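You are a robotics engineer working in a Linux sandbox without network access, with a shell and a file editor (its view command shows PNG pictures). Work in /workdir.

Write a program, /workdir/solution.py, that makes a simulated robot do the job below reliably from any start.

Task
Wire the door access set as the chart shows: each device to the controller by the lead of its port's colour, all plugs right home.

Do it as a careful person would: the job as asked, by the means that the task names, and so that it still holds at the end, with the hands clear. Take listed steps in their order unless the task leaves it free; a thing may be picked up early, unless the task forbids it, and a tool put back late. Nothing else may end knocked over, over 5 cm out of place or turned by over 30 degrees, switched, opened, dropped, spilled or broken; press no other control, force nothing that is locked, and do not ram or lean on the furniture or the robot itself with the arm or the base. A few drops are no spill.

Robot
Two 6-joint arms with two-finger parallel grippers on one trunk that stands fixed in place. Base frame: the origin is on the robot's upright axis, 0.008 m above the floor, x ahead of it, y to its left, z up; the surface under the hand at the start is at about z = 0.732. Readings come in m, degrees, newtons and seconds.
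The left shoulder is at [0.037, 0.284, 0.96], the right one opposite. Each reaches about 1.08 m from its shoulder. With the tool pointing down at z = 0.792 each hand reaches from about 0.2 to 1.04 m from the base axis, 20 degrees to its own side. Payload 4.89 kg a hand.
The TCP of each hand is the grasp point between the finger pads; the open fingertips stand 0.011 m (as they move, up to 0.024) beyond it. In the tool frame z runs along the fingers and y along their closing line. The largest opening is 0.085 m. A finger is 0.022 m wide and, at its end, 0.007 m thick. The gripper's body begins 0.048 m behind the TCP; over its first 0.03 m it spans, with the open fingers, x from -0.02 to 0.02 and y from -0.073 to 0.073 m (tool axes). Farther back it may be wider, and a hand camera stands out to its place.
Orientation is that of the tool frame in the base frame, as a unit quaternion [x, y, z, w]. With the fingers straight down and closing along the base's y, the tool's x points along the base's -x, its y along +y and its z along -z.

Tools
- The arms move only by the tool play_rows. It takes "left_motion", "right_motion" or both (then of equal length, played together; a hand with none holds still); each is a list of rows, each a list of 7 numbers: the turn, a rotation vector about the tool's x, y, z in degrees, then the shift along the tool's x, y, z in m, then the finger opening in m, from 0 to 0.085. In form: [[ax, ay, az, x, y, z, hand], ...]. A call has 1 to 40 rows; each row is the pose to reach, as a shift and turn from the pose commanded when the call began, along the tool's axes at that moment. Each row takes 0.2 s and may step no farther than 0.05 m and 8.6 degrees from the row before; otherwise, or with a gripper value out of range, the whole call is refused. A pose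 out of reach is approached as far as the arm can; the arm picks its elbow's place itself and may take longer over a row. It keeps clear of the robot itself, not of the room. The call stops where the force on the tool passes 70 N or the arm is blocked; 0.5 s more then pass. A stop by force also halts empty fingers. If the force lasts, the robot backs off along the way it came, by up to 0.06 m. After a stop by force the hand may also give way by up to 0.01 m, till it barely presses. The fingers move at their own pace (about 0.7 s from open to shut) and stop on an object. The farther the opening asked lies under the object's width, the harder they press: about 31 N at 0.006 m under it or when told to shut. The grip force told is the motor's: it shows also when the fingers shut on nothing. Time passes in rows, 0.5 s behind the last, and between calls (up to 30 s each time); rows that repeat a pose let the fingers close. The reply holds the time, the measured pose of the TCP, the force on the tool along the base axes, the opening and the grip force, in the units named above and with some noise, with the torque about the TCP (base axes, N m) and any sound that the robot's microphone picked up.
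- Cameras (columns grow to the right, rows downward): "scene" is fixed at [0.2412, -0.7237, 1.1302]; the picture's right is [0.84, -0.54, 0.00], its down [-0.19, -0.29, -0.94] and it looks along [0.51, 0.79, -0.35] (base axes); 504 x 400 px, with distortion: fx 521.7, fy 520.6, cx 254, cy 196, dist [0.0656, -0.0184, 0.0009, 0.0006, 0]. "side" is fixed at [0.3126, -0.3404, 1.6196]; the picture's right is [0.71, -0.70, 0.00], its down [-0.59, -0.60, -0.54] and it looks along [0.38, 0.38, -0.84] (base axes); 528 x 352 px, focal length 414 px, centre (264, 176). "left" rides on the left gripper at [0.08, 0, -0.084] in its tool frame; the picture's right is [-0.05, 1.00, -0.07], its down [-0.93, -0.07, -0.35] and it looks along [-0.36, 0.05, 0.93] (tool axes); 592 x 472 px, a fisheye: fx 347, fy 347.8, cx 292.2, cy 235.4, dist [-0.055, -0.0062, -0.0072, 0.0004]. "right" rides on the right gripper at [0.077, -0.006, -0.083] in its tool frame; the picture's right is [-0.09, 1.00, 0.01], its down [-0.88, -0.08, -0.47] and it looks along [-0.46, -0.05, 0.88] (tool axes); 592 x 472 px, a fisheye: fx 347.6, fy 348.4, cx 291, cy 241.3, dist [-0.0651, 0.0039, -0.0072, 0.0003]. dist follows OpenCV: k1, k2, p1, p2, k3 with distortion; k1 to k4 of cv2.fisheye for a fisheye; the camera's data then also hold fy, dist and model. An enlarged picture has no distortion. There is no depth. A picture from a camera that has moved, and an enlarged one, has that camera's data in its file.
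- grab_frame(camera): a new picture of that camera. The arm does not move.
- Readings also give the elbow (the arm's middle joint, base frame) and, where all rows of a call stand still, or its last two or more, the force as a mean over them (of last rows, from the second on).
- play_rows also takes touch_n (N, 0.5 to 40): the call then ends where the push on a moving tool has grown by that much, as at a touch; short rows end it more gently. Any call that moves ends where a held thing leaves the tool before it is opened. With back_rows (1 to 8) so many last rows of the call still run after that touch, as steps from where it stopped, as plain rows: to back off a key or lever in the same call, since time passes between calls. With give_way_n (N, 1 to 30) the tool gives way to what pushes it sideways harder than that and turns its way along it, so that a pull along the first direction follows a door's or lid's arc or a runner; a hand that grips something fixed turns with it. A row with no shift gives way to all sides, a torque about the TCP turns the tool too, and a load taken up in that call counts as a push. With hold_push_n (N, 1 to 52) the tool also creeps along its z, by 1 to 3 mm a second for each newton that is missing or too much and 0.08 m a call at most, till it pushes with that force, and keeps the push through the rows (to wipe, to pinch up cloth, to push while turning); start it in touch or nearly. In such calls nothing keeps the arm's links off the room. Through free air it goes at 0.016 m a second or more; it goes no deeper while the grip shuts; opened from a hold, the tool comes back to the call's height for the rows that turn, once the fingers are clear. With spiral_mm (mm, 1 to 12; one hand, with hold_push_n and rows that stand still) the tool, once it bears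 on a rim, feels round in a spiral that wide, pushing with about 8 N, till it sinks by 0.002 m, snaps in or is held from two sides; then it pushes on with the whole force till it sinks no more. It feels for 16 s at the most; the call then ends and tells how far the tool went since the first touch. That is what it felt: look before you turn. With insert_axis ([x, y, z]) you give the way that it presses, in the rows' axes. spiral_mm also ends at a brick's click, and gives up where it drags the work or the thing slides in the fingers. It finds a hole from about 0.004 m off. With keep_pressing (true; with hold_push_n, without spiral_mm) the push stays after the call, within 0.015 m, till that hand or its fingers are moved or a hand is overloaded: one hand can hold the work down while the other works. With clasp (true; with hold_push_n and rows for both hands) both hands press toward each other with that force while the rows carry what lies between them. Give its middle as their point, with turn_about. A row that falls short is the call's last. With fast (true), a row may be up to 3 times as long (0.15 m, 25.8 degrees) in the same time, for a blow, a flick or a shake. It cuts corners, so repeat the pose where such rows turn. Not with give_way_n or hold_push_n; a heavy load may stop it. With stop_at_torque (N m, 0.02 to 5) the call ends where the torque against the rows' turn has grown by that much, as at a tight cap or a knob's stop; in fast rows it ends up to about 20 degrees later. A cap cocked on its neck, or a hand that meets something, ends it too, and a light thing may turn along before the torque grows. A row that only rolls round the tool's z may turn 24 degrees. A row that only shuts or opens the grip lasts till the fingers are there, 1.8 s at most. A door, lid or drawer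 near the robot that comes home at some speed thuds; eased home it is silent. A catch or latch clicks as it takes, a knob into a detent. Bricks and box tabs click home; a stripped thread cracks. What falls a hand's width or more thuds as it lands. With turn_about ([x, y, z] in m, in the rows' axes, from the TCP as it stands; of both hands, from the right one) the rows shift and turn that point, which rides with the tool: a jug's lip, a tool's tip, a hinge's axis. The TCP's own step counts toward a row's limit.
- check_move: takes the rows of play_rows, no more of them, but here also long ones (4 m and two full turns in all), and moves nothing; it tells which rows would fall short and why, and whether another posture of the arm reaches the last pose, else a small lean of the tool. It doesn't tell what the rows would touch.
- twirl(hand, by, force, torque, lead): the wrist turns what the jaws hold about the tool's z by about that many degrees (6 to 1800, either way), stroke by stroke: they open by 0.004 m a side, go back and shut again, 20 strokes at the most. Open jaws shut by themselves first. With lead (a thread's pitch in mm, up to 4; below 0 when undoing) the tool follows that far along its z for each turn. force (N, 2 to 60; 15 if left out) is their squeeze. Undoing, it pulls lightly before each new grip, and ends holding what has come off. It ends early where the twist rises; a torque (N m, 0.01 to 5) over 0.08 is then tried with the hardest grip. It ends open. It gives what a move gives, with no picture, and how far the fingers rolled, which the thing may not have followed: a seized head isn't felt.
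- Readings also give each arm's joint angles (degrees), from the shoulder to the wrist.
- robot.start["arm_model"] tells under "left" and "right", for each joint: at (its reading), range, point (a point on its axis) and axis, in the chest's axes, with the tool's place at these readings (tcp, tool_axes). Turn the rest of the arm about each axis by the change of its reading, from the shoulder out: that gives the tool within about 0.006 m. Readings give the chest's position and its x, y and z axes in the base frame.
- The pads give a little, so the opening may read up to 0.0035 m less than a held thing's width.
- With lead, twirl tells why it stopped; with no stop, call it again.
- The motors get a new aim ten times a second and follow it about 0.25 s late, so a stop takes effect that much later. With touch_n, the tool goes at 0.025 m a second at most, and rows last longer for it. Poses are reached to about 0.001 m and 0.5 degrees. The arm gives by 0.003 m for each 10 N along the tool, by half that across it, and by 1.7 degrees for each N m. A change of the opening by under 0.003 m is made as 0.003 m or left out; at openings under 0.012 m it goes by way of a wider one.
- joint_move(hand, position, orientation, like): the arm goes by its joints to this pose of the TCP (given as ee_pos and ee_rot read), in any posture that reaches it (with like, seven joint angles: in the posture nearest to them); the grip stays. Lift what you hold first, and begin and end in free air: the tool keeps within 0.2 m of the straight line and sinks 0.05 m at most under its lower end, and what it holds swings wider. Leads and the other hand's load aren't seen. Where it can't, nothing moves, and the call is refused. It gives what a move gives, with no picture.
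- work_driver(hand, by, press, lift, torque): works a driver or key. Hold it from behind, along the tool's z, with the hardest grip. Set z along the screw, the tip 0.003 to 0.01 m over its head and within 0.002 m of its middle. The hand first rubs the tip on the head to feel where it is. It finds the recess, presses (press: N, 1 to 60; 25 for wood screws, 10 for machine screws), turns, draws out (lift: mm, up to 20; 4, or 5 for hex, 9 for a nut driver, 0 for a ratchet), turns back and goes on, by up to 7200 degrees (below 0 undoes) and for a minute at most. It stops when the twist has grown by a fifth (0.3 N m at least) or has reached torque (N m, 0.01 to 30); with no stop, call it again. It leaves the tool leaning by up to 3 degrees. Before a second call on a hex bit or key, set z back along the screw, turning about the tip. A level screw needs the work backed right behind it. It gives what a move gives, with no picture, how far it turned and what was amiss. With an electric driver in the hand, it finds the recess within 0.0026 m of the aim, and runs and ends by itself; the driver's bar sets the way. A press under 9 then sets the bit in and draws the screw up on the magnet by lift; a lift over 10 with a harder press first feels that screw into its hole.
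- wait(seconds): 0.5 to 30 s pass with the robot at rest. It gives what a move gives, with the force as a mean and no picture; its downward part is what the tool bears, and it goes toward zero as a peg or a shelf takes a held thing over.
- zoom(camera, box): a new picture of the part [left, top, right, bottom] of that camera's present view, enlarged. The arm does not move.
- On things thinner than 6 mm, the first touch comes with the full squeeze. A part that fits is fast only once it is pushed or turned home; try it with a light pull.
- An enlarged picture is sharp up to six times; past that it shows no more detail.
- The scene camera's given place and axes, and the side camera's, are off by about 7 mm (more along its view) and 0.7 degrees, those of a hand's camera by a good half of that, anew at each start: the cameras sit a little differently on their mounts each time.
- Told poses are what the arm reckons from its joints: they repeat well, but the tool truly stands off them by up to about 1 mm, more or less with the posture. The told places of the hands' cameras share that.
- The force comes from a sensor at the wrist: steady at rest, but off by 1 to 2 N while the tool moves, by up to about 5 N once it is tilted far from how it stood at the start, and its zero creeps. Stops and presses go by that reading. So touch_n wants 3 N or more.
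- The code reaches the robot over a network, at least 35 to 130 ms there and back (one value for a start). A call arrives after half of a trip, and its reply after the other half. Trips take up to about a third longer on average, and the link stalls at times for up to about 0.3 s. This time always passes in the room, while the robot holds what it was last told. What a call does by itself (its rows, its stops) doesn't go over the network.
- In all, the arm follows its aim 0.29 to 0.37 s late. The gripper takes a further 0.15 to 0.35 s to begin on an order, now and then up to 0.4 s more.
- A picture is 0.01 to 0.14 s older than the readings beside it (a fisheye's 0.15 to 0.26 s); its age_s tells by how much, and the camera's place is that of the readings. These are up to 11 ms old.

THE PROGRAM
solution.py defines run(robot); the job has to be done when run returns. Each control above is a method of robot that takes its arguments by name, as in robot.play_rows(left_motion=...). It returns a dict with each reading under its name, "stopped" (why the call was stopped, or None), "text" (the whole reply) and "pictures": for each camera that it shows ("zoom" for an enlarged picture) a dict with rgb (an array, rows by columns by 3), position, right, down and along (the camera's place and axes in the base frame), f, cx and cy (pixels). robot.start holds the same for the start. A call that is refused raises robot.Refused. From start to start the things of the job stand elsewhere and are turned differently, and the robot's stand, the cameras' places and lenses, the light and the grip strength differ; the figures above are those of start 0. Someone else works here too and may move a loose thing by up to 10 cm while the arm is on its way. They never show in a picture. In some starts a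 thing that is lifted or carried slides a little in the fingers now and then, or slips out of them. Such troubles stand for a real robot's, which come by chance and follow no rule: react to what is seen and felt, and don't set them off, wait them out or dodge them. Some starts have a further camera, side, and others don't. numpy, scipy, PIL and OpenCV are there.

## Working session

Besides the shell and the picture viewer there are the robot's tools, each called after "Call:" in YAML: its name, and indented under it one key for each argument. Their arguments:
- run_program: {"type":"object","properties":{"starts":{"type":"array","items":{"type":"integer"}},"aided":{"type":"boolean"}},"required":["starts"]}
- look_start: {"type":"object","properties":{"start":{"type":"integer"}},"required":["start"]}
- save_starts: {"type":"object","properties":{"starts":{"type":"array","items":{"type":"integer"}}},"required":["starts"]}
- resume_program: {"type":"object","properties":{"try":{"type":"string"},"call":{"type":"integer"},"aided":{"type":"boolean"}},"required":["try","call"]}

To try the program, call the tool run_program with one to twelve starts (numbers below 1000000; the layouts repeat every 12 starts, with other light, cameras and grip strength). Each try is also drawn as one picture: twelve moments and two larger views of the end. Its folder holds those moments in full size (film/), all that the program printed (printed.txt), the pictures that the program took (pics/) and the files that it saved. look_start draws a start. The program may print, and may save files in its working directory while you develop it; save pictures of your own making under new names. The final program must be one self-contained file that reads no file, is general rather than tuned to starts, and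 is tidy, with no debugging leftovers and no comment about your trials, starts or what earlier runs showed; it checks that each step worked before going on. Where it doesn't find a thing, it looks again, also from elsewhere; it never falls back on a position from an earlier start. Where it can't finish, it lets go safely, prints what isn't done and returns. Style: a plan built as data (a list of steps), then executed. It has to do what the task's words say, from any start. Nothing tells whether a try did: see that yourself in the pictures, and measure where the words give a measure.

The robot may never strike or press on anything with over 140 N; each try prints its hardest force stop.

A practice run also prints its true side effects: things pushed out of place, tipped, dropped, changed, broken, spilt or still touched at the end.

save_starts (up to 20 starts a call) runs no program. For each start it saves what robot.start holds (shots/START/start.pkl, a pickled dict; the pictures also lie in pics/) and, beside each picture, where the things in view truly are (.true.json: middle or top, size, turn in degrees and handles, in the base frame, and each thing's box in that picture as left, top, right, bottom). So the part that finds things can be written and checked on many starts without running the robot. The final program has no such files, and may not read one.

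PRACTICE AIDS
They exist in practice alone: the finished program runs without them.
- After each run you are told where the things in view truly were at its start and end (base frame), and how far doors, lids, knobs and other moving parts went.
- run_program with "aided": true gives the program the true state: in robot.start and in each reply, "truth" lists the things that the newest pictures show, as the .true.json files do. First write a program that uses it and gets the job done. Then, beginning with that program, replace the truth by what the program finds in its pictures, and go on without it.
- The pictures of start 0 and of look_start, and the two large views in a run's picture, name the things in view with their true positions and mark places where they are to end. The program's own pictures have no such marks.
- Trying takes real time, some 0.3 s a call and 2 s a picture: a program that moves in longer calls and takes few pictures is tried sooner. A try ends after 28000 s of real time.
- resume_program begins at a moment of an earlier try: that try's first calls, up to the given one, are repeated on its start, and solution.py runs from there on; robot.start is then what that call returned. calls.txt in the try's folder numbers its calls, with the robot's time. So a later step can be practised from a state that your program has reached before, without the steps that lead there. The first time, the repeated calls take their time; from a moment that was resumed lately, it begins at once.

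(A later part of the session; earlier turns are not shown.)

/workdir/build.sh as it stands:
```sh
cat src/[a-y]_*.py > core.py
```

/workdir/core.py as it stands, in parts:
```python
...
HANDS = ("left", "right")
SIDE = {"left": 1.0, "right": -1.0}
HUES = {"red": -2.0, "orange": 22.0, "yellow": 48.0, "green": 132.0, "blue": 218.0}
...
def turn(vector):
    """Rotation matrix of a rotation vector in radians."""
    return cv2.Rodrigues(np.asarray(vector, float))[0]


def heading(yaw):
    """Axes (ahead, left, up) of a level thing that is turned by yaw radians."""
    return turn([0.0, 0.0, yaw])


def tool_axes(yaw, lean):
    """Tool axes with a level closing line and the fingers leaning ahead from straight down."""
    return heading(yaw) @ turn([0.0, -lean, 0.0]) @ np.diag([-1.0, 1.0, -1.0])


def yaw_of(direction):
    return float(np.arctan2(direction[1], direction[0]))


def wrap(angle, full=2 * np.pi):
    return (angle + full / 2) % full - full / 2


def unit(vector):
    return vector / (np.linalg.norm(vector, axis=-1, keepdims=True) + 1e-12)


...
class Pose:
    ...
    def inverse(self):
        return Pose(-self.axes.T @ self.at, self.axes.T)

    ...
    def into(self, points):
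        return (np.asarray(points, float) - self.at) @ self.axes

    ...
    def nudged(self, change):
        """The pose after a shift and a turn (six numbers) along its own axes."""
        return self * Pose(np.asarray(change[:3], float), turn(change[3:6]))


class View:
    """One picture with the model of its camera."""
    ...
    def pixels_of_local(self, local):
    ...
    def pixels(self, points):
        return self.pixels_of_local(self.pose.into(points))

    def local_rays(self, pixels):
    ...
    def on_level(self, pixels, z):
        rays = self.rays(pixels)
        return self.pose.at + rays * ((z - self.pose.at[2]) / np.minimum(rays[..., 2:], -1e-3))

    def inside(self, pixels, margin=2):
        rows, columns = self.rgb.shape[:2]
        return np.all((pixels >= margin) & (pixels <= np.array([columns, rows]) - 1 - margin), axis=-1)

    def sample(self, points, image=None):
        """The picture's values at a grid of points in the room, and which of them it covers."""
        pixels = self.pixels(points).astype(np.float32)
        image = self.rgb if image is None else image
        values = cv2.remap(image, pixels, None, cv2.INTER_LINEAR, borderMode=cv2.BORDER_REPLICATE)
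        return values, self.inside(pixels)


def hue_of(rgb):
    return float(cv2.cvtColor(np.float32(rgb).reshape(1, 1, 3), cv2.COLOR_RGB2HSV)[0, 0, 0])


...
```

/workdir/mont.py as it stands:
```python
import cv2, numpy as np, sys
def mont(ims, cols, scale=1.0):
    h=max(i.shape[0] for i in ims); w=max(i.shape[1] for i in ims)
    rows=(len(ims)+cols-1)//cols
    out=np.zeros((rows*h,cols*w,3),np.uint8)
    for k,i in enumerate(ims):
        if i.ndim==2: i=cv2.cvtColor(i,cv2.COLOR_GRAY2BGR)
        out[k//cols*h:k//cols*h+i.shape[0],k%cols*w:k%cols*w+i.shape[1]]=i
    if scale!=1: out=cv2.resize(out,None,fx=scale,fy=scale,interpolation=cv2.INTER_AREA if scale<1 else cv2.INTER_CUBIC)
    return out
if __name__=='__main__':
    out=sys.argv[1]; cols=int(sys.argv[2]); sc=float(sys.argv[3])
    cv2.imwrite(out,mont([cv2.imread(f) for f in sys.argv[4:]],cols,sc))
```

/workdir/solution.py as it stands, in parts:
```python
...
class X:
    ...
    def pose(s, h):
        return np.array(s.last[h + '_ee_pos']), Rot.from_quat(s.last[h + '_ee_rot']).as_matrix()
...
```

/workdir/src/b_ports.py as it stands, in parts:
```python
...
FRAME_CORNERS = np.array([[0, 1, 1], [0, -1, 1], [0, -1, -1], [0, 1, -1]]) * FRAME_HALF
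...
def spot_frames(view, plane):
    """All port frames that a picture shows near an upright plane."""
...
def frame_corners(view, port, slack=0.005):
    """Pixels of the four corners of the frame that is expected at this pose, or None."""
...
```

```bash
cd /workdir; cat >> src/b_ports.py <<'E'

@dataclass
class Port:
    colour: str
    pose: Pose               # x points into the hole
    on_controller: bool = False

    @property
    def name(self):
        return f"{self.colour} port of the {'controller' if self.on_controller else 'device'}"


def cross_rays(sightings):
    """The point nearest to the sightings' rays, held weakly at their apparent distances."""
    matrix, total = np.zeros((3, 3)), np.zeros(3)
    for sighting in sightings:
        ray = sighting.view.rays(sighting.pixel)
        weight = np.eye(3) - 0.995 * np.outer(ray, ray)
        matrix += weight
        total += weight @ (sighting.view.pose.at + ray * sighting.distance)
    return np.linalg.solve(matrix, total)


def ports_from(sightings):
    """The row of ten ports from left to right, or None while the sightings do not show them all."""
    if len(sightings) < 10:
        return None
    level = np.median([cross_rays([sighting])[2] for sighting in sightings])
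    for _ in range(2):
        places = np.array([s.view.on_level(s.pixel, level) for s in sightings])
        rows = [abs(np.cross(unit(b - a), places - a)[:, 2]) < 0.025
                for a, b in itertools.combinations(places, 2) if abs(a[1] - b[1]) > 0.2]
        if not rows:
            return None
        members = sorted(np.flatnonzero(max(rows, key=np.sum)), key=lambda i: -places[i, 1])
        groups = np.split(members, np.flatnonzero(-np.diff(places[members, 1]) > 0.019) + 1)
        groups = [[sightings[i] for i in group] for group in groups]
        level = np.median([cross_rays(group)[2] for group in groups])
    if len(groups) < 10:
        return None
    groups = sorted(groups, key=lambda group: -sum(s.strength for s in group))[:10]
    places = np.array([np.mean([s.view.on_level(s.pixel, level) for s in group], axis=0) for group in groups])
    hues = np.array([hue_of(np.mean([s.colour for s in group], axis=0)) for group in groups])
    names = 2 * list(HUES)
    misfit = wrap(hues[:, None] - np.array([HUES[name] for name in names]), 360) ** 2
    pairs = linear_sum_assignment(misfit)
    if misfit[pairs].max() > 60 ** 2:
        return None
    axes = heading(-np.arctan(np.polyfit(places[:, 1], places[:, 0], 1)[0]))
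    ports = sorted((Port(names[k], Pose(places[i], axes)) for i, k in zip(*pairs)), key=lambda port: -port.pose.at[1])
    runs = [ports[i:i + 5] for i in range(6) if len({port.colour for port in ports[i:i + 5]}) == 5]
    if not runs:
        return None
    for port in min(runs, key=lambda run: run[0].pose.at[1] - run[-1].pose.at[1]):
        port.on_controller = True
    return ports


def adjust(ports, measures):
    """Fits the ports' places and the hand cameras' mounting errors to measured frame corners.

    measures: (view, index of the port, corner pixels). Returns the ports, the mounting fixes,
    the frames' scale and the typical misfit in metres.
    """
    views = list({id(view): view for view, _, _ in measures}.values())
    which_view = np.array([views.index(view) for view, _, _ in measures])
    which_port = np.array([index for _, index, _ in measures])
    rays = np.array([view.local_rays(pixels) for view, _, pixels in measures])
    start = np.array([port.pose.at for port in ports])
    start_yaw = yaw_of(ports[0].pose.axes[:, 0])
    spread = np.r_[np.tile([0.004, 0.004, 0.006, 0.008, 0.008, 0.008], 2), 0.1, 0.05,
                   np.full(start.size, 0.02), np.tile([0.0003] * 3 + [0.0005] * 3, len(views))]

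    def unpack(scaled):
        values = scaled * spread
        return (dict(zip(HANDS, values[:12].reshape(2, 6))), heading(start_yaw + values[12]), 1 + values[13],
                start + values[14:14 + start.size].reshape(-1, 3), values[14 + start.size:].reshape(-1, 6))

    def misfits(scaled):
        fixes, axes, scale, places, wobbles = unpack(scaled)
        cameras = [view.told.nudged(fixes[view.hand] + wobble) for view, wobble in zip(views, wobbles)]
        corners = places[which_port, None] + FRAME_CORNERS @ axes.T * scale
        local = np.einsum("mki,mij->mkj", corners - np.array([c.at for c in cameras])[which_view, None],
                          np.array([c.axes for c in cameras])[which_view])
        return np.cross(local, rays).ravel()

    def residuals(scaled):
        misfit = misfits(scaled) / 0.00006
        return np.r_[misfit / (1 + misfit ** 2 / 9) ** 0.35, scaled]

    result = least_squares(residuals, np.zeros(len(spread)), method="lm", max_nfev=25 * len(spread)).x
    fixes, axes, scale, places, wobbles = unpack(result)
    adjust.wobbles = wobbles
    fitted = [replace(port, pose=Pose(place, axes)) for port, place in zip(ports, places)]
    return fitted, fixes, scale, float(np.median(abs(misfits(result))))

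E
cat > src/d_arm.py <<'E'

# ---------------------------------------------------------------- the arms

OPEN = 0.085


class Arm:
    """One arm with its gripper and its camera."""

    def __init__(self, robot, hand):
        self.robot, self.hand = robot, hand
        self.fix = np.zeros(6)
        self.asked_width = min(OPEN, robot.start[f"{hand}_width"])
        self.read(robot.start)
        self.aim = self.pose
        self.wide = View(robot.start["pictures"][hand], hand)
        self.mounts = [self.pose.inverse() * self.wide.told]
        model = robot.start["arm_model"][hand]
        points, axes = np.array(model["point"]), np.array(model["axis"])
        self.shoulder = np.array(robot.start["chest position"]) + points[0] @ np.array(robot.start["chest axes"])
        self.length = sum(np.linalg.norm(np.cross(points[b] - points[a], axes[1])) for a, b in ((1, 3), (3, 4)))
        self.offsets = ((points[5] - points[0]) @ axes[1], abs((points[6] - points[5]) @ axes[5]),
                        abs((np.array(model["tcp"]) - points[5]) @ axes[6]))

    def read(self, reply):
        self.reply = reply
        self.pose = Pose(np.array(reply[f"{self.hand}_ee_pos"], float),
                         Rotation.from_quat(reply[f"{self.hand}_ee_rot"]).as_matrix())
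        self.force = np.array(reply[f"{self.hand}_contact_force"], float)
        self.width = float(reply[f"{self.hand}_width"])

    @property
    def mount(self):
        """The camera's told pose in the tool frame."""
        return Pose(np.median([m.at for m in self.mounts], axis=0),
                    Rotation.from_matrix([m.axes for m in self.mounts]).mean().as_matrix())

    def spare_reach(self, pose):
        """How much farther the arm could stretch at this pose of the tool."""
        sideways, wrist, tool = self.offsets
        knuckle = pose.at - tool * pose.axes[:, 2] - self.shoulder
        normal = heading(yaw_of(knuckle) - np.arcsin(np.clip(sideways / np.hypot(*knuckle[:2]), -1, 1)))[:, 1]
        end = knuckle - sideways * normal - wrist * unit(np.cross(pose.axes[:, 2], normal))
        return self.length - np.linalg.norm(end)

    def row(self, pose):
        change = self.aim.inverse() * pose
        return [*Rotation.from_matrix(change.axes).as_rotvec(degrees=True).tolist(), *change.at.tolist(),
                float(self.asked_width)]

    def play(self, poses, **options):
        """Plays one row for each pose; tells why the call stopped early, or None."""
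        self.read(self.robot.play_rows(**{f"{self.hand}_motion": [self.row(pose) for pose in poses]}, **options))
        followed = not self.reply["stopped"] and not options and np.linalg.norm(self.pose.at - poses[-1].at) < 0.004
        self.aim = poses[-1] if followed else self.pose
        return self.reply["stopped"]

    def go(self, *targets, width=None, step=0.04, rest=0, **options):
        """Moves in straight lines through the targets, at most step metres a row."""
        if width is not None:
            self.asked_width = width
        poses, last = [], self.aim
        for target in targets:
            swing = Rotation.from_matrix(last.axes.T @ target.axes).as_rotvec()
            count = max(1, int(np.ceil(max(np.linalg.norm(target.at - last.at) / step, np.linalg.norm(swing) / 0.14))))
            poses += [Pose(last.at + (target.at - last.at) * share, last.axes @ turn(swing * share))
                      for share in np.arange(1, count + 1) / count]
            last = target
        poses += [last] * rest
        for first in range(0, len(poses), 40):
            stopped = self.play(poses[first:first + 40], **options)
            if stopped:
                return stopped
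        return None

    def _view(self, reply):
        view = View(next(iter(reply["pictures"].values())), self.hand, self.fix)
        if len(self.mounts) < 12:
            self.mounts.append(self.pose.inverse() * view.told)
        return view

    def look(self):
        return self._view(self.robot.grab_frame(camera=self.hand))

    def look_at(self, point, radius):
        """An enlarged picture of a ball round the point."""
        local = (self.pose * self.mount).nudged(self.fix).into(point)
        rows, columns = self.wide.rgb.shape[:2]
        half = np.clip(self.wide.focal[0] * np.arctan(radius / np.linalg.norm(local)), 50, rows / 2 - 1)
        u, v = np.clip(self.wide.pixels_of_local(local), half, [columns - half, rows - half])
        box = [int(u - half), int(v - half), int(u + half), int(v + half)]
        return self._view(self.robot.zoom(camera=self.hand, box=box))

    def viewpoint(self, point, yaw, lean, distance, ahead=0.3, roll=0.0):
        """Tool pose from which the camera sees the point that far off, that many radians ahead of the fingers' line."""
        axes = turn(heading(yaw)[:, 0] * roll) @ tool_axes(yaw, lean)
        seen_at = self.mount.at + distance * np.array([-np.sin(ahead), 0.0, np.cos(ahead)])
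        return Pose(np.asarray(point) - axes @ seen_at, axes)

E
cat > dbg.py <<'E'

# ---- development only
import pickle as _pickle, time as _time
LOG = []
class Spy:
    def __init__(s, robot):
        s._r = robot; s.start = robot.start; s.Refused = robot.Refused
        LOG.append(('start', {}, s._pack(robot.start)))
    def _pack(s, r):
        r = dict(r)
        r['pictures'] = {k: dict(p, rgb=cv2.imencode('.png', p['rgb'])[1]) for k, p in r.get('pictures', {}).items()}
        return r
    def __getattr__(s, name):
        f = getattr(s._r, name)
        def call(**kw):
            r = f(**kw)
            LOG.append((name, kw, s._pack(r)))
            s.last = r
            return r
        return call
def note(tag, **kw):
    LOG.append(('note', dict(kw, tag=tag), {}))
def save_log():
    _pickle.dump(LOG, open('log.pkl', 'wb'))
E
cat > ld.py <<'E'
import pickle,cv2,numpy as np
np.set_printoptions(precision=2,suppress=True,linewidth=200)
def load(p):
    if not p.endswith('.pkl'): p=f'runs/{p}/log.pkl'
    return pickle.load(open(p,'rb'))
def pic(e,cam=None):
    P=e[2]['pictures']; p=P[cam] if cam else next(iter(P.values()))
    return dict(p,rgb=cv2.imdecode(p['rgb'],cv2.IMREAD_COLOR))
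E
cat > e1.py <<'E'
def survey(arms):
    S = []
    for h in HANDS:
        arms[h].go(Pose(np.array([0.62, 0.42 * SIDE[h], 1.0]), tool_axes(0, 0.3)))
    for h in HANDS:
        a = arms[h]
        for y, z in ((0.28, 0.9), (0.16, 0.93), (0.04, 0.9)):
            a.go(Pose(np.array([0.74, y * SIDE[h], z]), tool_axes(0, 0.6)))
            c = np.array([0.88, y * SIDE[h], 0.775])
            v = a.look_at(c, 0.17)
            S += spot_frames(v, Pose(c, np.eye(3)))
        a.go(Pose(np.array([0.62, 0.42 * SIDE[h], 1.0]), tool_axes(0, 0.3)))
    ports = ports_from(S)
    M = []
    for h in HANDS:
        a = arms[h]; sg = SIDE[h]
        order = list(range(10)) if h == 'left' else list(range(9, -1, -1))
        for idx, yaw, lean, dist, roll in ((0.5, 0, 0.45, 0.2, 0), (0.5, 0.5, 0.6, 0.2, 0), (1, -0.5, 0.6, 0.22, 0), (1, 0, 0.2, 0.24, 0), (1.5, 0, 0.5, 0.22, 0.4), (1.5, 0, 0.5, 0.22, -0.4), (1.5, 0, 0.8, 0.27, 0), (3, 0, 0.45, 0.2, 0), (5, 0, 0.45, 0.2, 0)):
            c = (ports[order[int(np.floor(idx))]].pose.at + ports[order[int(np.ceil(idx))]].pose.at) / 2
            P = a.viewpoint(c, yaw_of(ports[0].pose.axes[:, 0]) + yaw * sg, lean, dist, 0.35, roll)
            a.go(P, rest=1)
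            note('aim', err=(a.pose.at - P.at) * 1000, spare=a.spare_reach(P), z=P.at[2])
            v = a.look_at(c, 0.085)
            for i, p in enumerate(ports):
                if v.inside(v.pixels(p.pose.at), 20):
                    px = frame_corners(v, p.pose, 0.014)
                    if px is not None: M.append((v, i, px))
        a.go(Pose(np.array([0.62, 0.42 * SIDE[h], 1.0]), tool_axes(0, 0.3)))
    t = _time.time()
    ports, fixes, scale, mis = adjust(ports, M)
    print(len(M), 'scale %.4f mis %.3f t %.1f' % (scale, mis * 1000, _time.time() - t), {h: np.round(f * 1000, 1).tolist() for h, f in fixes.items()})
    for h in HANDS: arms[h].fix = fixes[h]
    note('ports', ports=[(p.colour, p.on_controller, p.pose.at, p.pose.axes) for p in ports], fixes=fixes, scale=scale, wob=adjust.wobbles, seen=[i for _, i, _ in M])
    return ports
E
cat > e2.py <<'E'
def run(robot):
    robot = Spy(robot)
    try:
        arms = {h: Arm(robot, h) for h in HANDS}
        ports = survey(arms)
        T = {tuple(t['centre']): t for e in LOG for t in e[2].get('truth', []) if 'plug' in t['name']}
        for h in HANDS:
            a = arms[h]
            for t in sorted(T.values(), key=lambda t: -SIDE[h] * t['centre'][1])[:5]:
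                c = np.array(t['centre']); yaw = np.radians(t['yaw'] + 90)
                for lean, ahead, dy in ((0.0, 0.1, 0), (0.4, 0.35, -0.4 * SIDE[h])):
                    a.go(a.viewpoint(c, dy, lean, 0.2, ahead), rest=1)
                    note('plug', truth=t)
                    a.look_at(c, 0.045)
            a.go(Pose(np.array([0.62, 0.42 * SIDE[h], 1.0]), tool_axes(0, 0.3)))
    finally:
        save_log()
E
sh build.sh; cat core.py dbg.py e1.py e2.py > solution.py
```

```text
(no output)
```

Call:
run_program:
  starts: [0,8]
  aided: true

```text
start 0: the program ran to its end; ended at 118 s after 96 calls; force stops 0; side effects: none; picture: runs/004_start0/film.png
truly, at the start (base frame, m): blue lead middle [0.678, 0.205, 0.735]; blue plug middle [0.794, 0.266, 0.739], turned -85.0 degrees; blue plug middle [0.77, 0.198, 0.739], turned -59.0 degrees; red lead middle [0.61, 0.044, 0.735]; red plug middle [0.701, 0.04, 0.739], turned -130.0 degrees; red plug middle [0.698, -0.055, 0.739], turned -147.0 degrees; yellow lead middle [0.717, -0.066, 0.735]; yellow plug middle [0.822, -0.072, 0.739], turned -114.0 degrees; yellow plug middle [0.824, -0.101, 0.739], turned -89.0 degrees; orange lead middle [0.665, -0.238, 0.735]; orange plug middle [0.768, -0.161, 0.739], turned -82.0 degrees; orange plug middle [0.772, -0.277, 0.739], turned -78.0 degrees; green lead middle [0.569, -0.288, 0.733]; green plug middle [0.663, -0.233, 0.739], turned -85.0 degrees; green plug middle [0.695, -0.313, 0.739], turned -85.0 degrees
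truly, at the end (base frame, m): blue lead middle [0.678, 0.205, 0.735]; blue plug middle [0.794, 0.266, 0.739], turned -85.0 degrees; blue plug middle [0.77, 0.198, 0.739], turned -59.0 degrees; red lead middle [0.61, 0.044, 0.735]; red plug middle [0.701, 0.04, 0.739], turned -130.0 degrees; red plug middle [0.698, -0.055, 0.739], turned -147.0 degrees; yellow lead middle [0.717, -0.066, 0.735]; yellow plug middle [0.822, -0.072, 0.739], turned -114.0 degrees; yellow plug middle [0.824, -0.101, 0.739], turned -89.0 degrees; orange lead middle [0.665, -0.238, 0.735]; orange plug middle [0.768, -0.161, 0.739], turned -82.0 degrees; orange plug middle [0.772, -0.277, 0.739], turned -78.0 degrees; green lead middle [0.569, -0.288, 0.733]; green plug middle [0.663, -0.233, 0.739], turned -85.0 degrees; green plug middle [0.695, -0.313, 0.739], turned -85.0 degrees
45 scale 0.9822 mis 0.007 t 0.8 {'left': [1.6, -6.0, -2.2, 0.5, 3.4, -3.9], 'right': [2.1, 0.4, -0.9, 8.6, 4.9, -2.2]}

start 8: the program ran to its end; ended at 121 s after 96 calls; force stops 0; side effects: none; picture: runs/004_start8/film.png
truly, at the start (base frame, m): blue lead middle [0.742, 0.328, 0.735]; blue plug middle [0.846, 0.413, 0.738], turned -48.0 degrees; blue plug middle [0.82, 0.343, 0.738], turned -42.0 degrees; red lead middle [0.71, 0.159, 0.736]; red plug middle [0.784, 0.251, 0.738], turned -64.0 degrees; red plug middle [0.829, 0.161, 0.738], turned -64.0 degrees; yellow lead middle [0.691, 0.091, 0.735]; yellow plug middle [0.81, 0.117, 0.739], turned -102.0 degrees; yellow plug middle [0.785, 0.019, 0.738], turned -102.0 degrees; orange lead middle [0.676, -0.077, 0.735]; orange plug middle [0.811, -0.075, 0.738], turned -95.0 degrees; orange plug middle [0.744, -0.106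, 0.738], turned -73.0 degrees; green lead middle [0.678, -0.182, 0.735]; green plug middle [0.804, -0.228, 0.738], turned -140.0 degrees; green plug middle [0.726, -0.256, 0.738], turned -110.0 degrees
truly, at the end (base frame, m): blue lead middle [0.742, 0.328, 0.735]; blue plug middle [0.846, 0.413, 0.738], turned -48.0 degrees; blue plug middle [0.82, 0.343, 0.738], turned -42.0 degrees; red lead middle [0.71, 0.159, 0.736]; red plug middle [0.784, 0.251, 0.738], turned -64.0 degrees; red plug middle [0.829, 0.161, 0.738], turned -64.0 degrees; yellow lead middle [0.691, 0.091, 0.735]; yellow plug middle [0.81, 0.117, 0.739], turned -102.0 degrees; yellow plug middle [0.785, 0.019, 0.738], turned -102.0 degrees; orange lead middle [0.676, -0.077, 0.735]; orange plug middle [0.811, -0.075, 0.738], turned -95.0 degrees; orange plug middle [0.744, -0.106, 0.738], turned -73.0 degrees; green lead middle [0.678, -0.182, 0.735]; green plug middle [0.804, -0.228, 0.738], turned -140.0 degrees; green plug middle [0.726, -0.256, 0.738], turned -110.0 degrees
45 scale 0.9490 mis 0.010 t 1.2 {'left': [-5.6, 0.7, 1.8, 6.7, 0.3, -3.6], 'right': [4.6, 1.0, 0.9, 2.9, -6.5, -0.0]}
```

```bash
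cd /workdir; python3 - <<'E'
from ld import *
from core import *
from mont import mont
ims=[]
for s in (0,8):
    L=load(f'004_start{s}')
    A=[e[1] for e in L if e[1].get('tag')=='aim']
    print('err rms',np.sqrt(np.mean([a['err']**2 for a in A],0)),'last',A[8]['err'],A[-1]['err'],'spare',np.array([a['spare'] for a in A]),'z',np.array([a['z'] for a in A])[:9])
    n=[e[1] for e in L if e[1].get('tag')=='ports'][0]
    B=Pose(n['ports'][4][2],n['ports'][4][3]); print(B.at*1000)
    print(np.array([B.into(p[2])*1000/n['scale'] for p in n['ports']]).T, [(p[0],p[1]) for p in n['ports']],np.bincount(n['seen']))
    print('wob',np.sqrt((n['wob']**2).mean(0))*1000,abs(n['wob']).max(0)*1000)
    for i,e in enumerate(L):
        if e[1].get('tag')=='plug': ims.append(pic(L[i+1])['rgb'][::-1,::-1,::-1])
cv2.imwrite('v/a.png',mont([ims[i] for i in (0,1,6,7,8,9,10,11,20,21,26,27,28,29,32,33)],4,0.7))
E
```

```text
err rms [0.31 0.28 0.34] last [-0.54  0.36  0.31] [0.29 0.86 0.16] spare [0.2  0.18 0.24 0.11 0.13 0.23 0.29 0.12 0.08 0.27 0.27 0.32 0.19 0.31 0.24 0.4  0.21 0.17] z [0.87 0.86 0.87 0.91 0.87 0.87 0.88 0.87 0.87]
[851.56 -73.45 765.77]
[[  -0.01    0.07    0.08    0.1     0.     -0.03   -0.      0.07    0.14    0.16]
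 [ 264.65  170.05   80.03   40.02    0.    -40.    -79.99 -159.91 -236.25 -312.7 ]
 [   0.05   -0.02   -0.07   -0.09    0.      0.03   -0.02   -0.17   -0.15   -0.19]] [('red', False), ('blue', False), ('red', True), ('blue', True), ('green', True), ('yellow', True), ('orange', True), ('yellow', False), ('green', False), ('orange', False)] [2 7 6 3 4 4 3 6 7 3]
wob [0.24 0.28 0.16 0.22 0.2  0.25] [0.53 0.63 0.28 0.6  0.38 0.58]
err rms [0.42 0.28 0.32] last [-0.29  0.27  0.19] [-0.49 -0.12  0.09] spare [0.2  0.2  0.24 0.12 0.15 0.24 0.31 0.14 0.11 0.19 0.19 0.24 0.11 0.23 0.14 0.31 0.12 0.08] z [0.86 0.86 0.87 0.9  0.86 0.86 0.87 0.86 0.86]
[890.95  44.19 765.06]
[[  -0.06    0.02    0.09    0.09    0.      0.05    0.1     0.62    0.55    0.52]
 [ 273.67  175.79   80.01   40.01    0.    -40.    -80.01 -165.4  -244.38 -323.29]
 [   0.03   -0.04   -0.09   -0.07    0.      0.01    0.03   -0.1    -0.09   -0.13]] [('red', False), ('blue', False), ('red', True), ('blue', True), ('green', True), ('yellow', True), ('orange', True), ('yellow', False), ('green', False), ('orange', False)] [2 7 6 3 4 4 3 5 7 4]
wob [0.23 0.18 0.23 0.16 0.17 0.55] [0.63 0.4  0.68 0.3  0.42 1.57]
```

View /workdir/v/a.png

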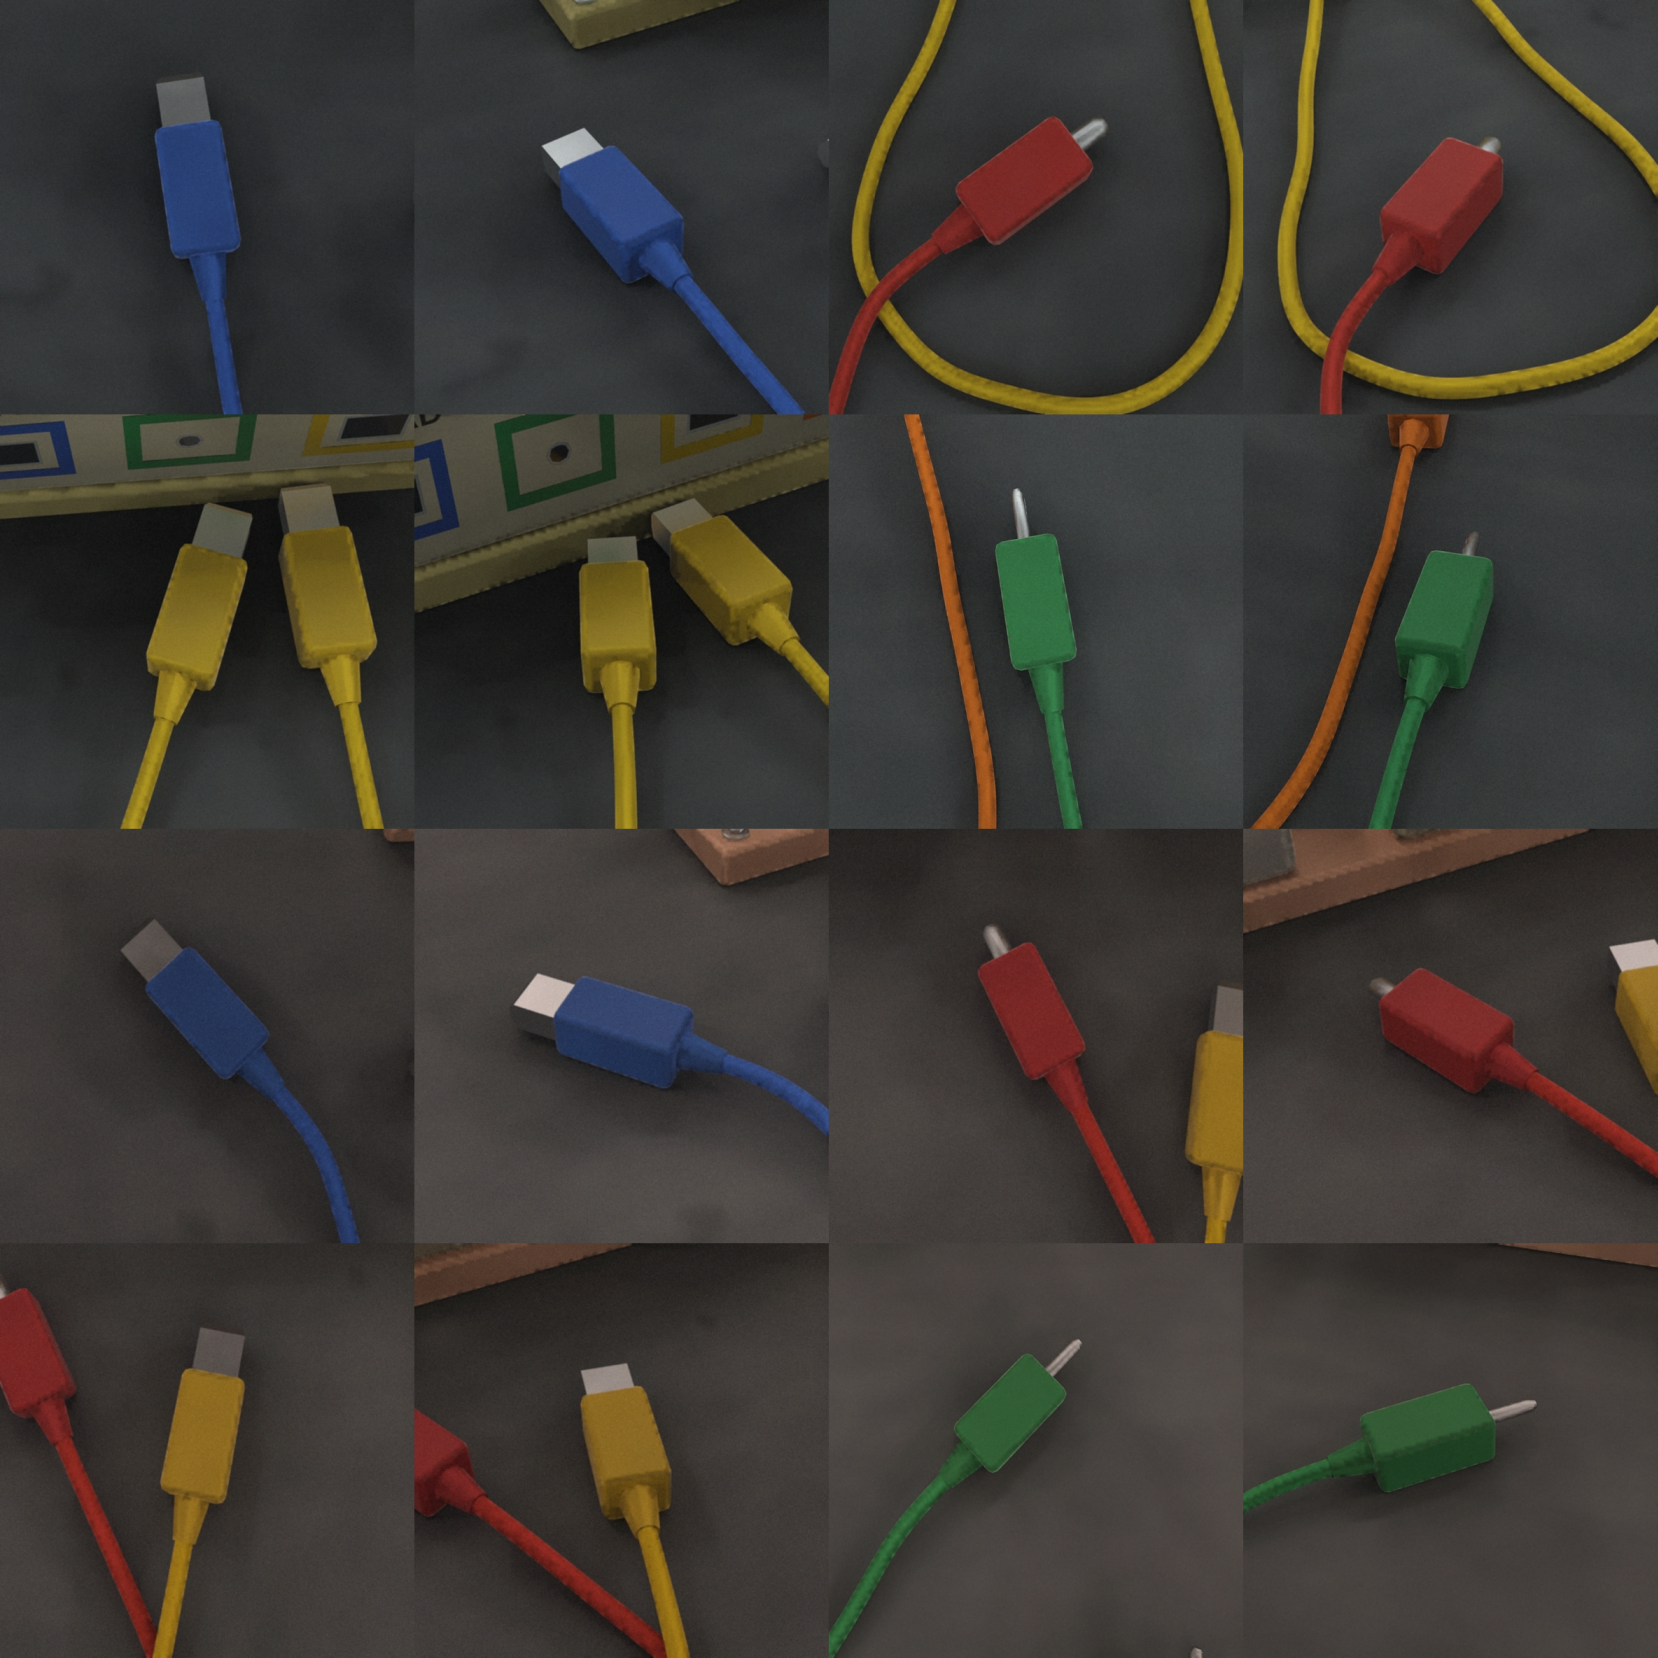

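```bash
cd /workdir; cp runs/004_start0/log.pkl data/cal0.pkl; cp runs/004_start8/log.pkl data/cal8.pkl
cat > t3.py <<'E'
from ld import *
from core import *
for s in range(12):
    L=load(f'data/survey{s}.pkl')
    out=[]
    for l in L[:4]:
        v=View(l['pic']); H={}
        for t in l['rd']['truth']:
            if 'plug' in t['name']:
                p=v.pixels(np.array(t['centre'])+[0,0,0.004])
                if v.inside(p,10):
                    u,w=np.rint(p).astype(int); c=np.median(v.rgb[w-1:w+2,u-1:u+2].reshape(-1,3),0)
                    H[t['name'][0]]=cv2.cvtColor(np.float32(c).reshape(1,1,3),cv2.COLOR_RGB2HSV)[0,0]
        g=np.stack(np.meshgrid(np.linspace(.65,.8,20),np.linspace(-.2,.2,20)+v.pose.at[1],[.74]),-1)[:,:,0]
        bg=np.median(v.sample(g)[0].reshape(-1,3),0)
        if l['tag']=='topz': out.append(' '.join('%s%d/%d/%d'%(k,wrap(h[0]-120,360)+120,h[1]*100,h[2]) for k,h in H.items())+' bg%s'%bg.astype(int))
    print(s,' | '.join(out))
E
python3 t3.py
```

```text
0 b222/62/118 r2/66/121 y46/74/109 bg[50 53 53] | r1/71/129 y47/71/137 o24/74/163 g134/53/106 bg[57 60 59]
1 b215/61/125 r2/70/155 y45/81/188 o21/80/177 bg[69 68 62] | r1/68/140 y47/80/166 o23/81/158 g128/57/103 bg[62 64 59]
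2 b222/64/120 r3/65/122 y44/73/150 o22/74/138 bg[75 74 77] | b222/64/114 r3/69/119 y44/74/143 o22/76/150 g134/50/97 bg[77 74 75]
3 b220/65/147 r-3/70/145 y41/80/175 o21/64/147 g128/47/106 bg[63 61 64] | y40/80/181 o19/77/186 g123/50/102 bg[67 64 64]
4 b222/65/142 r2/66/133 y51/76/163 o24/77/165 bg[59 63 64] | r0/58/107 y54/74/144 o27/75/133 g146/57/105 bg[54 63 66]
5 b215/55/196 r-2/65/233 y40/76/223 bg[109 106 100] | b213/62/85 r-4/72/119 y42/75/153 o20/75/173 g122/51/110 bg[71 71 65]
6 b223/61/115 r0/70/124 y39/81/152 o18/77/152 bg[58 54 56] | b222/68/121 r-1/71/118 y43/81/150 o20/77/154 g132/51/93 bg[61 60 63]
7 b217/61/104 r-2/67/128 y41/77/145 o18/80/119 g122/54/51 bg[62 59 55] | b215/62/108 r-2/65/126 y44/79/163 o18/73/154 g122/54/100 bg[64 64 58]
8 b222/55/115 r1/65/136 y41/74/165 o20/74/159 bg[72 66 63] | r1/65/128 y41/78/152 o20/77/136 g121/45/85 bg[71 66 62]
9 b213/58/165 r-8/65/173 y41/70/230 o15/66/213 g120/48/139 bg[82 84 81] | y42/72/226 o16/68/213 g120/50/140 bg[82 84 79]
10 b214/61/116 r-7/65/130 y42/70/162 o16/69/141 g123/48/107 bg[57 58 56] | r-8/63/149 y45/66/186 o18/67/167 g128/50/124 bg[71 78 76]
11 b217/64/147 r0/60/141 y49/69/177 o23/70/159 bg[64 70 70] | b219/58/152 r0/62/152 y48/73/192 o22/73/172 g130/51/121 bg[71 74 71]
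```

Call:
save_starts:
  starts: [12,13,14,15,16,17,18,19,20,21,22,23,24,25,26,27,28,29,30,31]

```text
shots/12: start.pkl, pics/000_scene.true.json, pics/000_right.true.json, pics/000_left.true.json, pics/000_side.true.json
shots/13: start.pkl, pics/000_scene.true.json, pics/000_right.true.json, pics/000_left.true.json, pics/000_side.true.json
shots/14: start.pkl, pics/000_scene.true.json, pics/000_right.true.json, pics/000_left.true.json, pics/000_side.true.json
shots/15: start.pkl, pics/000_scene.true.json, pics/000_right.true.json, pics/000_left.true.json, pics/000_side.true.json
shots/16: start.pkl, pics/000_scene.true.json, pics/000_right.true.json, pics/000_left.true.json, pics/000_side.true.json
shots/17: start.pkl, pics/000_scene.true.json, pics/000_right.true.json, pics/000_left.true.json, pics/000_side.true.json
shots/18: start.pkl, pics/000_scene.true.json, pics/000_right.true.json, pics/000_left.true.json, pics/000_side.true.json
shots/19: start.pkl, pics/000_scene.true.json, pics/000_right.true.json, pics/000_left.true.json, pics/000_side.true.json
shots/20: start.pkl, pics/000_scene.true.json, pics/000_right.true.json, pics/000_left.true.json, pics/000_side.true.json
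shots/21: start.pkl, pics/000_scene.true.json, pics/000_right.true.json, pics/000_left.true.json, pics/000_side.true.json
shots/22: start.pkl, pics/000_scene.true.json, pics/000_right.true.json, pics/000_left.true.json, pics/000_side.true.json
shots/23: start.pkl, pics/000_scene.true.json, pics/000_right.true.json, pics/000_left.true.json, pics/000_side.true.json
shots/24: start.pkl, pics/000_scene.true.json, pics/000_right.true.json, pics/000_left.true.json, pics/000_side.true.json
shots/25: start.pkl, pics/000_scene.true.json, pics/000_right.true.json, pics/000_left.true.json, pics/000_side.true.json
shots/26: start.pkl, pics/000_scene.true.json, pics/000_right.true.json, pics/000_left.true.json, pics/000_side.true.json
shots/27: start.pkl, pics/000_scene.true.json, pics/000_right.true.json, pics/000_left.true.json, pics/000_side.true.json
shots/28: start.pkl, pics/000_scene.true.json, pics/000_right.true.json, pics/000_left.true.json, pics/000_side.true.json
shots/29: start.pkl, pics/000_scene.true.json, pics/000_right.true.json, pics/000_left.true.json, pics/000_side.true.json
shots/30: start.pkl, pics/000_scene.true.json, pics/000_right.true.json, pics/000_left.true.json, pics/000_side.true.json
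shots/31: start.pkl, pics/000_scene.true.json, pics/000_right.true.json, pics/000_left.true.json, pics/000_side.true.json
```

```bash
cd /workdir; cat > t4.py <<'E'
from ld import *
from core import *
import json
R={k:[] for k in HUES};RW={k:[] for k in HUES};BG=[];M=[]
for s in range(32):
    st=load(f'shots/{s}/start.pkl')
    for h in HANDS:
        v=View(st['pictures'][h]); T=json.load(open(f'shots/{s}/pics/000_{h}.true.json'))['things']
        P=Pose(np.array(st[h+'_ee_pos']),Rotation.from_quat(st[h+'_ee_rot']).as_matrix()); m=P.inverse()*v.told; M.append(np.r_[m.at*1000,m.axes[:,2],m.axes[0,0]])
        g=np.stack(np.meshgrid(np.linspace(.65,.8,20),np.linspace(-.2,.2,20)+v.pose.at[1],[.74]),-1)[:,:,0]
        bg=np.median(v.sample(g)[0].reshape(-1,3),0); BG.append(np.r_[bg.mean(),bg/bg.mean()])
        if s in(0,12,24) and h=='left': print([(t['centre'],t['yaw'],t['size'][2]) for t in T if t['name']=='blue plug'])
        for t in T:
            if 'plug' in t['name']:
                p=v.pixels(np.array(t['centre'])+[0,0,0.004])
                if v.inside(p,30):
                    u,w=np.rint(p).astype(int); c=v.rgb[w-4:w+5,u-4:u+5].reshape(-1,3).astype(float); c=np.median(c[np.argsort(np.ptp(c,axis=1))[-20:]],0)
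                    if np.ptp(c)<25: continue
                    for D,cc in((R,c),(RW,c/bg*bg.mean())):
                        q=cv2.cvtColor(np.float32(cc).reshape(1,1,3),cv2.COLOR_RGB2HSV)[0,0]; q[0]=wrap(q[0]-120,360)+120; D[t['name'].split()[0]].append(q)
for k in R: print(k,'raw h',np.percentile(np.array(R[k])[:,0],[0,5,50,95,100]),'wb h',np.percentile(np.array(RW[k])[:,0],[0,5,50,95,100]),'s',np.percentile(np.array(RW[k])[:,1],[0,5,50,100]))
print(np.percentile(BG,[0,50,100],axis=0));print(np.percentile(M,[0,50,100],axis=0))
E
python3 t4.py
```

```text
[([0.794, 0.266, 0.739], -85.0, 0.052), ([0.77, 0.198, 0.739], -59.0, 0.052)]
[([0.794, 0.266, 0.739], -85.0, 0.052), ([0.77, 0.198, 0.739], -59.0, 0.052)]
[([0.794, 0.266, 0.739], -85.0, 0.052), ([0.77, 0.198, 0.739], -59.0, 0.052)]
red raw h [-10.56  -8.49  -2.38   5.26   9.57] wb h [-9.94 -8.17 -1.99  4.74  7.09] s [0.57 0.61 0.68 0.76]
orange raw h [14.08 16.22 20.5  26.45 28.51] wb h [14.33 15.93 20.   24.72 25.86] s [0.62 0.67 0.74 0.84]
yellow raw h [31.03 39.61 44.36 51.1  54.17] wb h [33.02 40.11 43.67 47.04 48.34] s [0.53 0.67 0.75 0.87]
green raw h [116.55 122.09 131.25 142.31 142.7 ] wb h [122.95 124.12 129.93 136.62 137.87] s [0.39 0.44 0.5  0.6 ]
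blue raw h [210.42 214.38 219.4  224.93 227.23] wb h [215.78 216.62 220.18 223.83 224.93] s [0.49 0.55 0.61 0.71]
[[ 51.33   0.9    0.94   0.92]
 [ 72.5    0.99   1.01   1.01]
 [104.     1.06   1.07   1.1 ]]
[[ 74.3   -6.5  -85.    -0.5   -0.07   0.86  -0.1 ]
 [ 80.72   0.47 -81.5   -0.44   0.01   0.9   -0.01]
 [ 85.61   5.4  -77.3   -0.35   0.07   0.94   0.1 ]]
```

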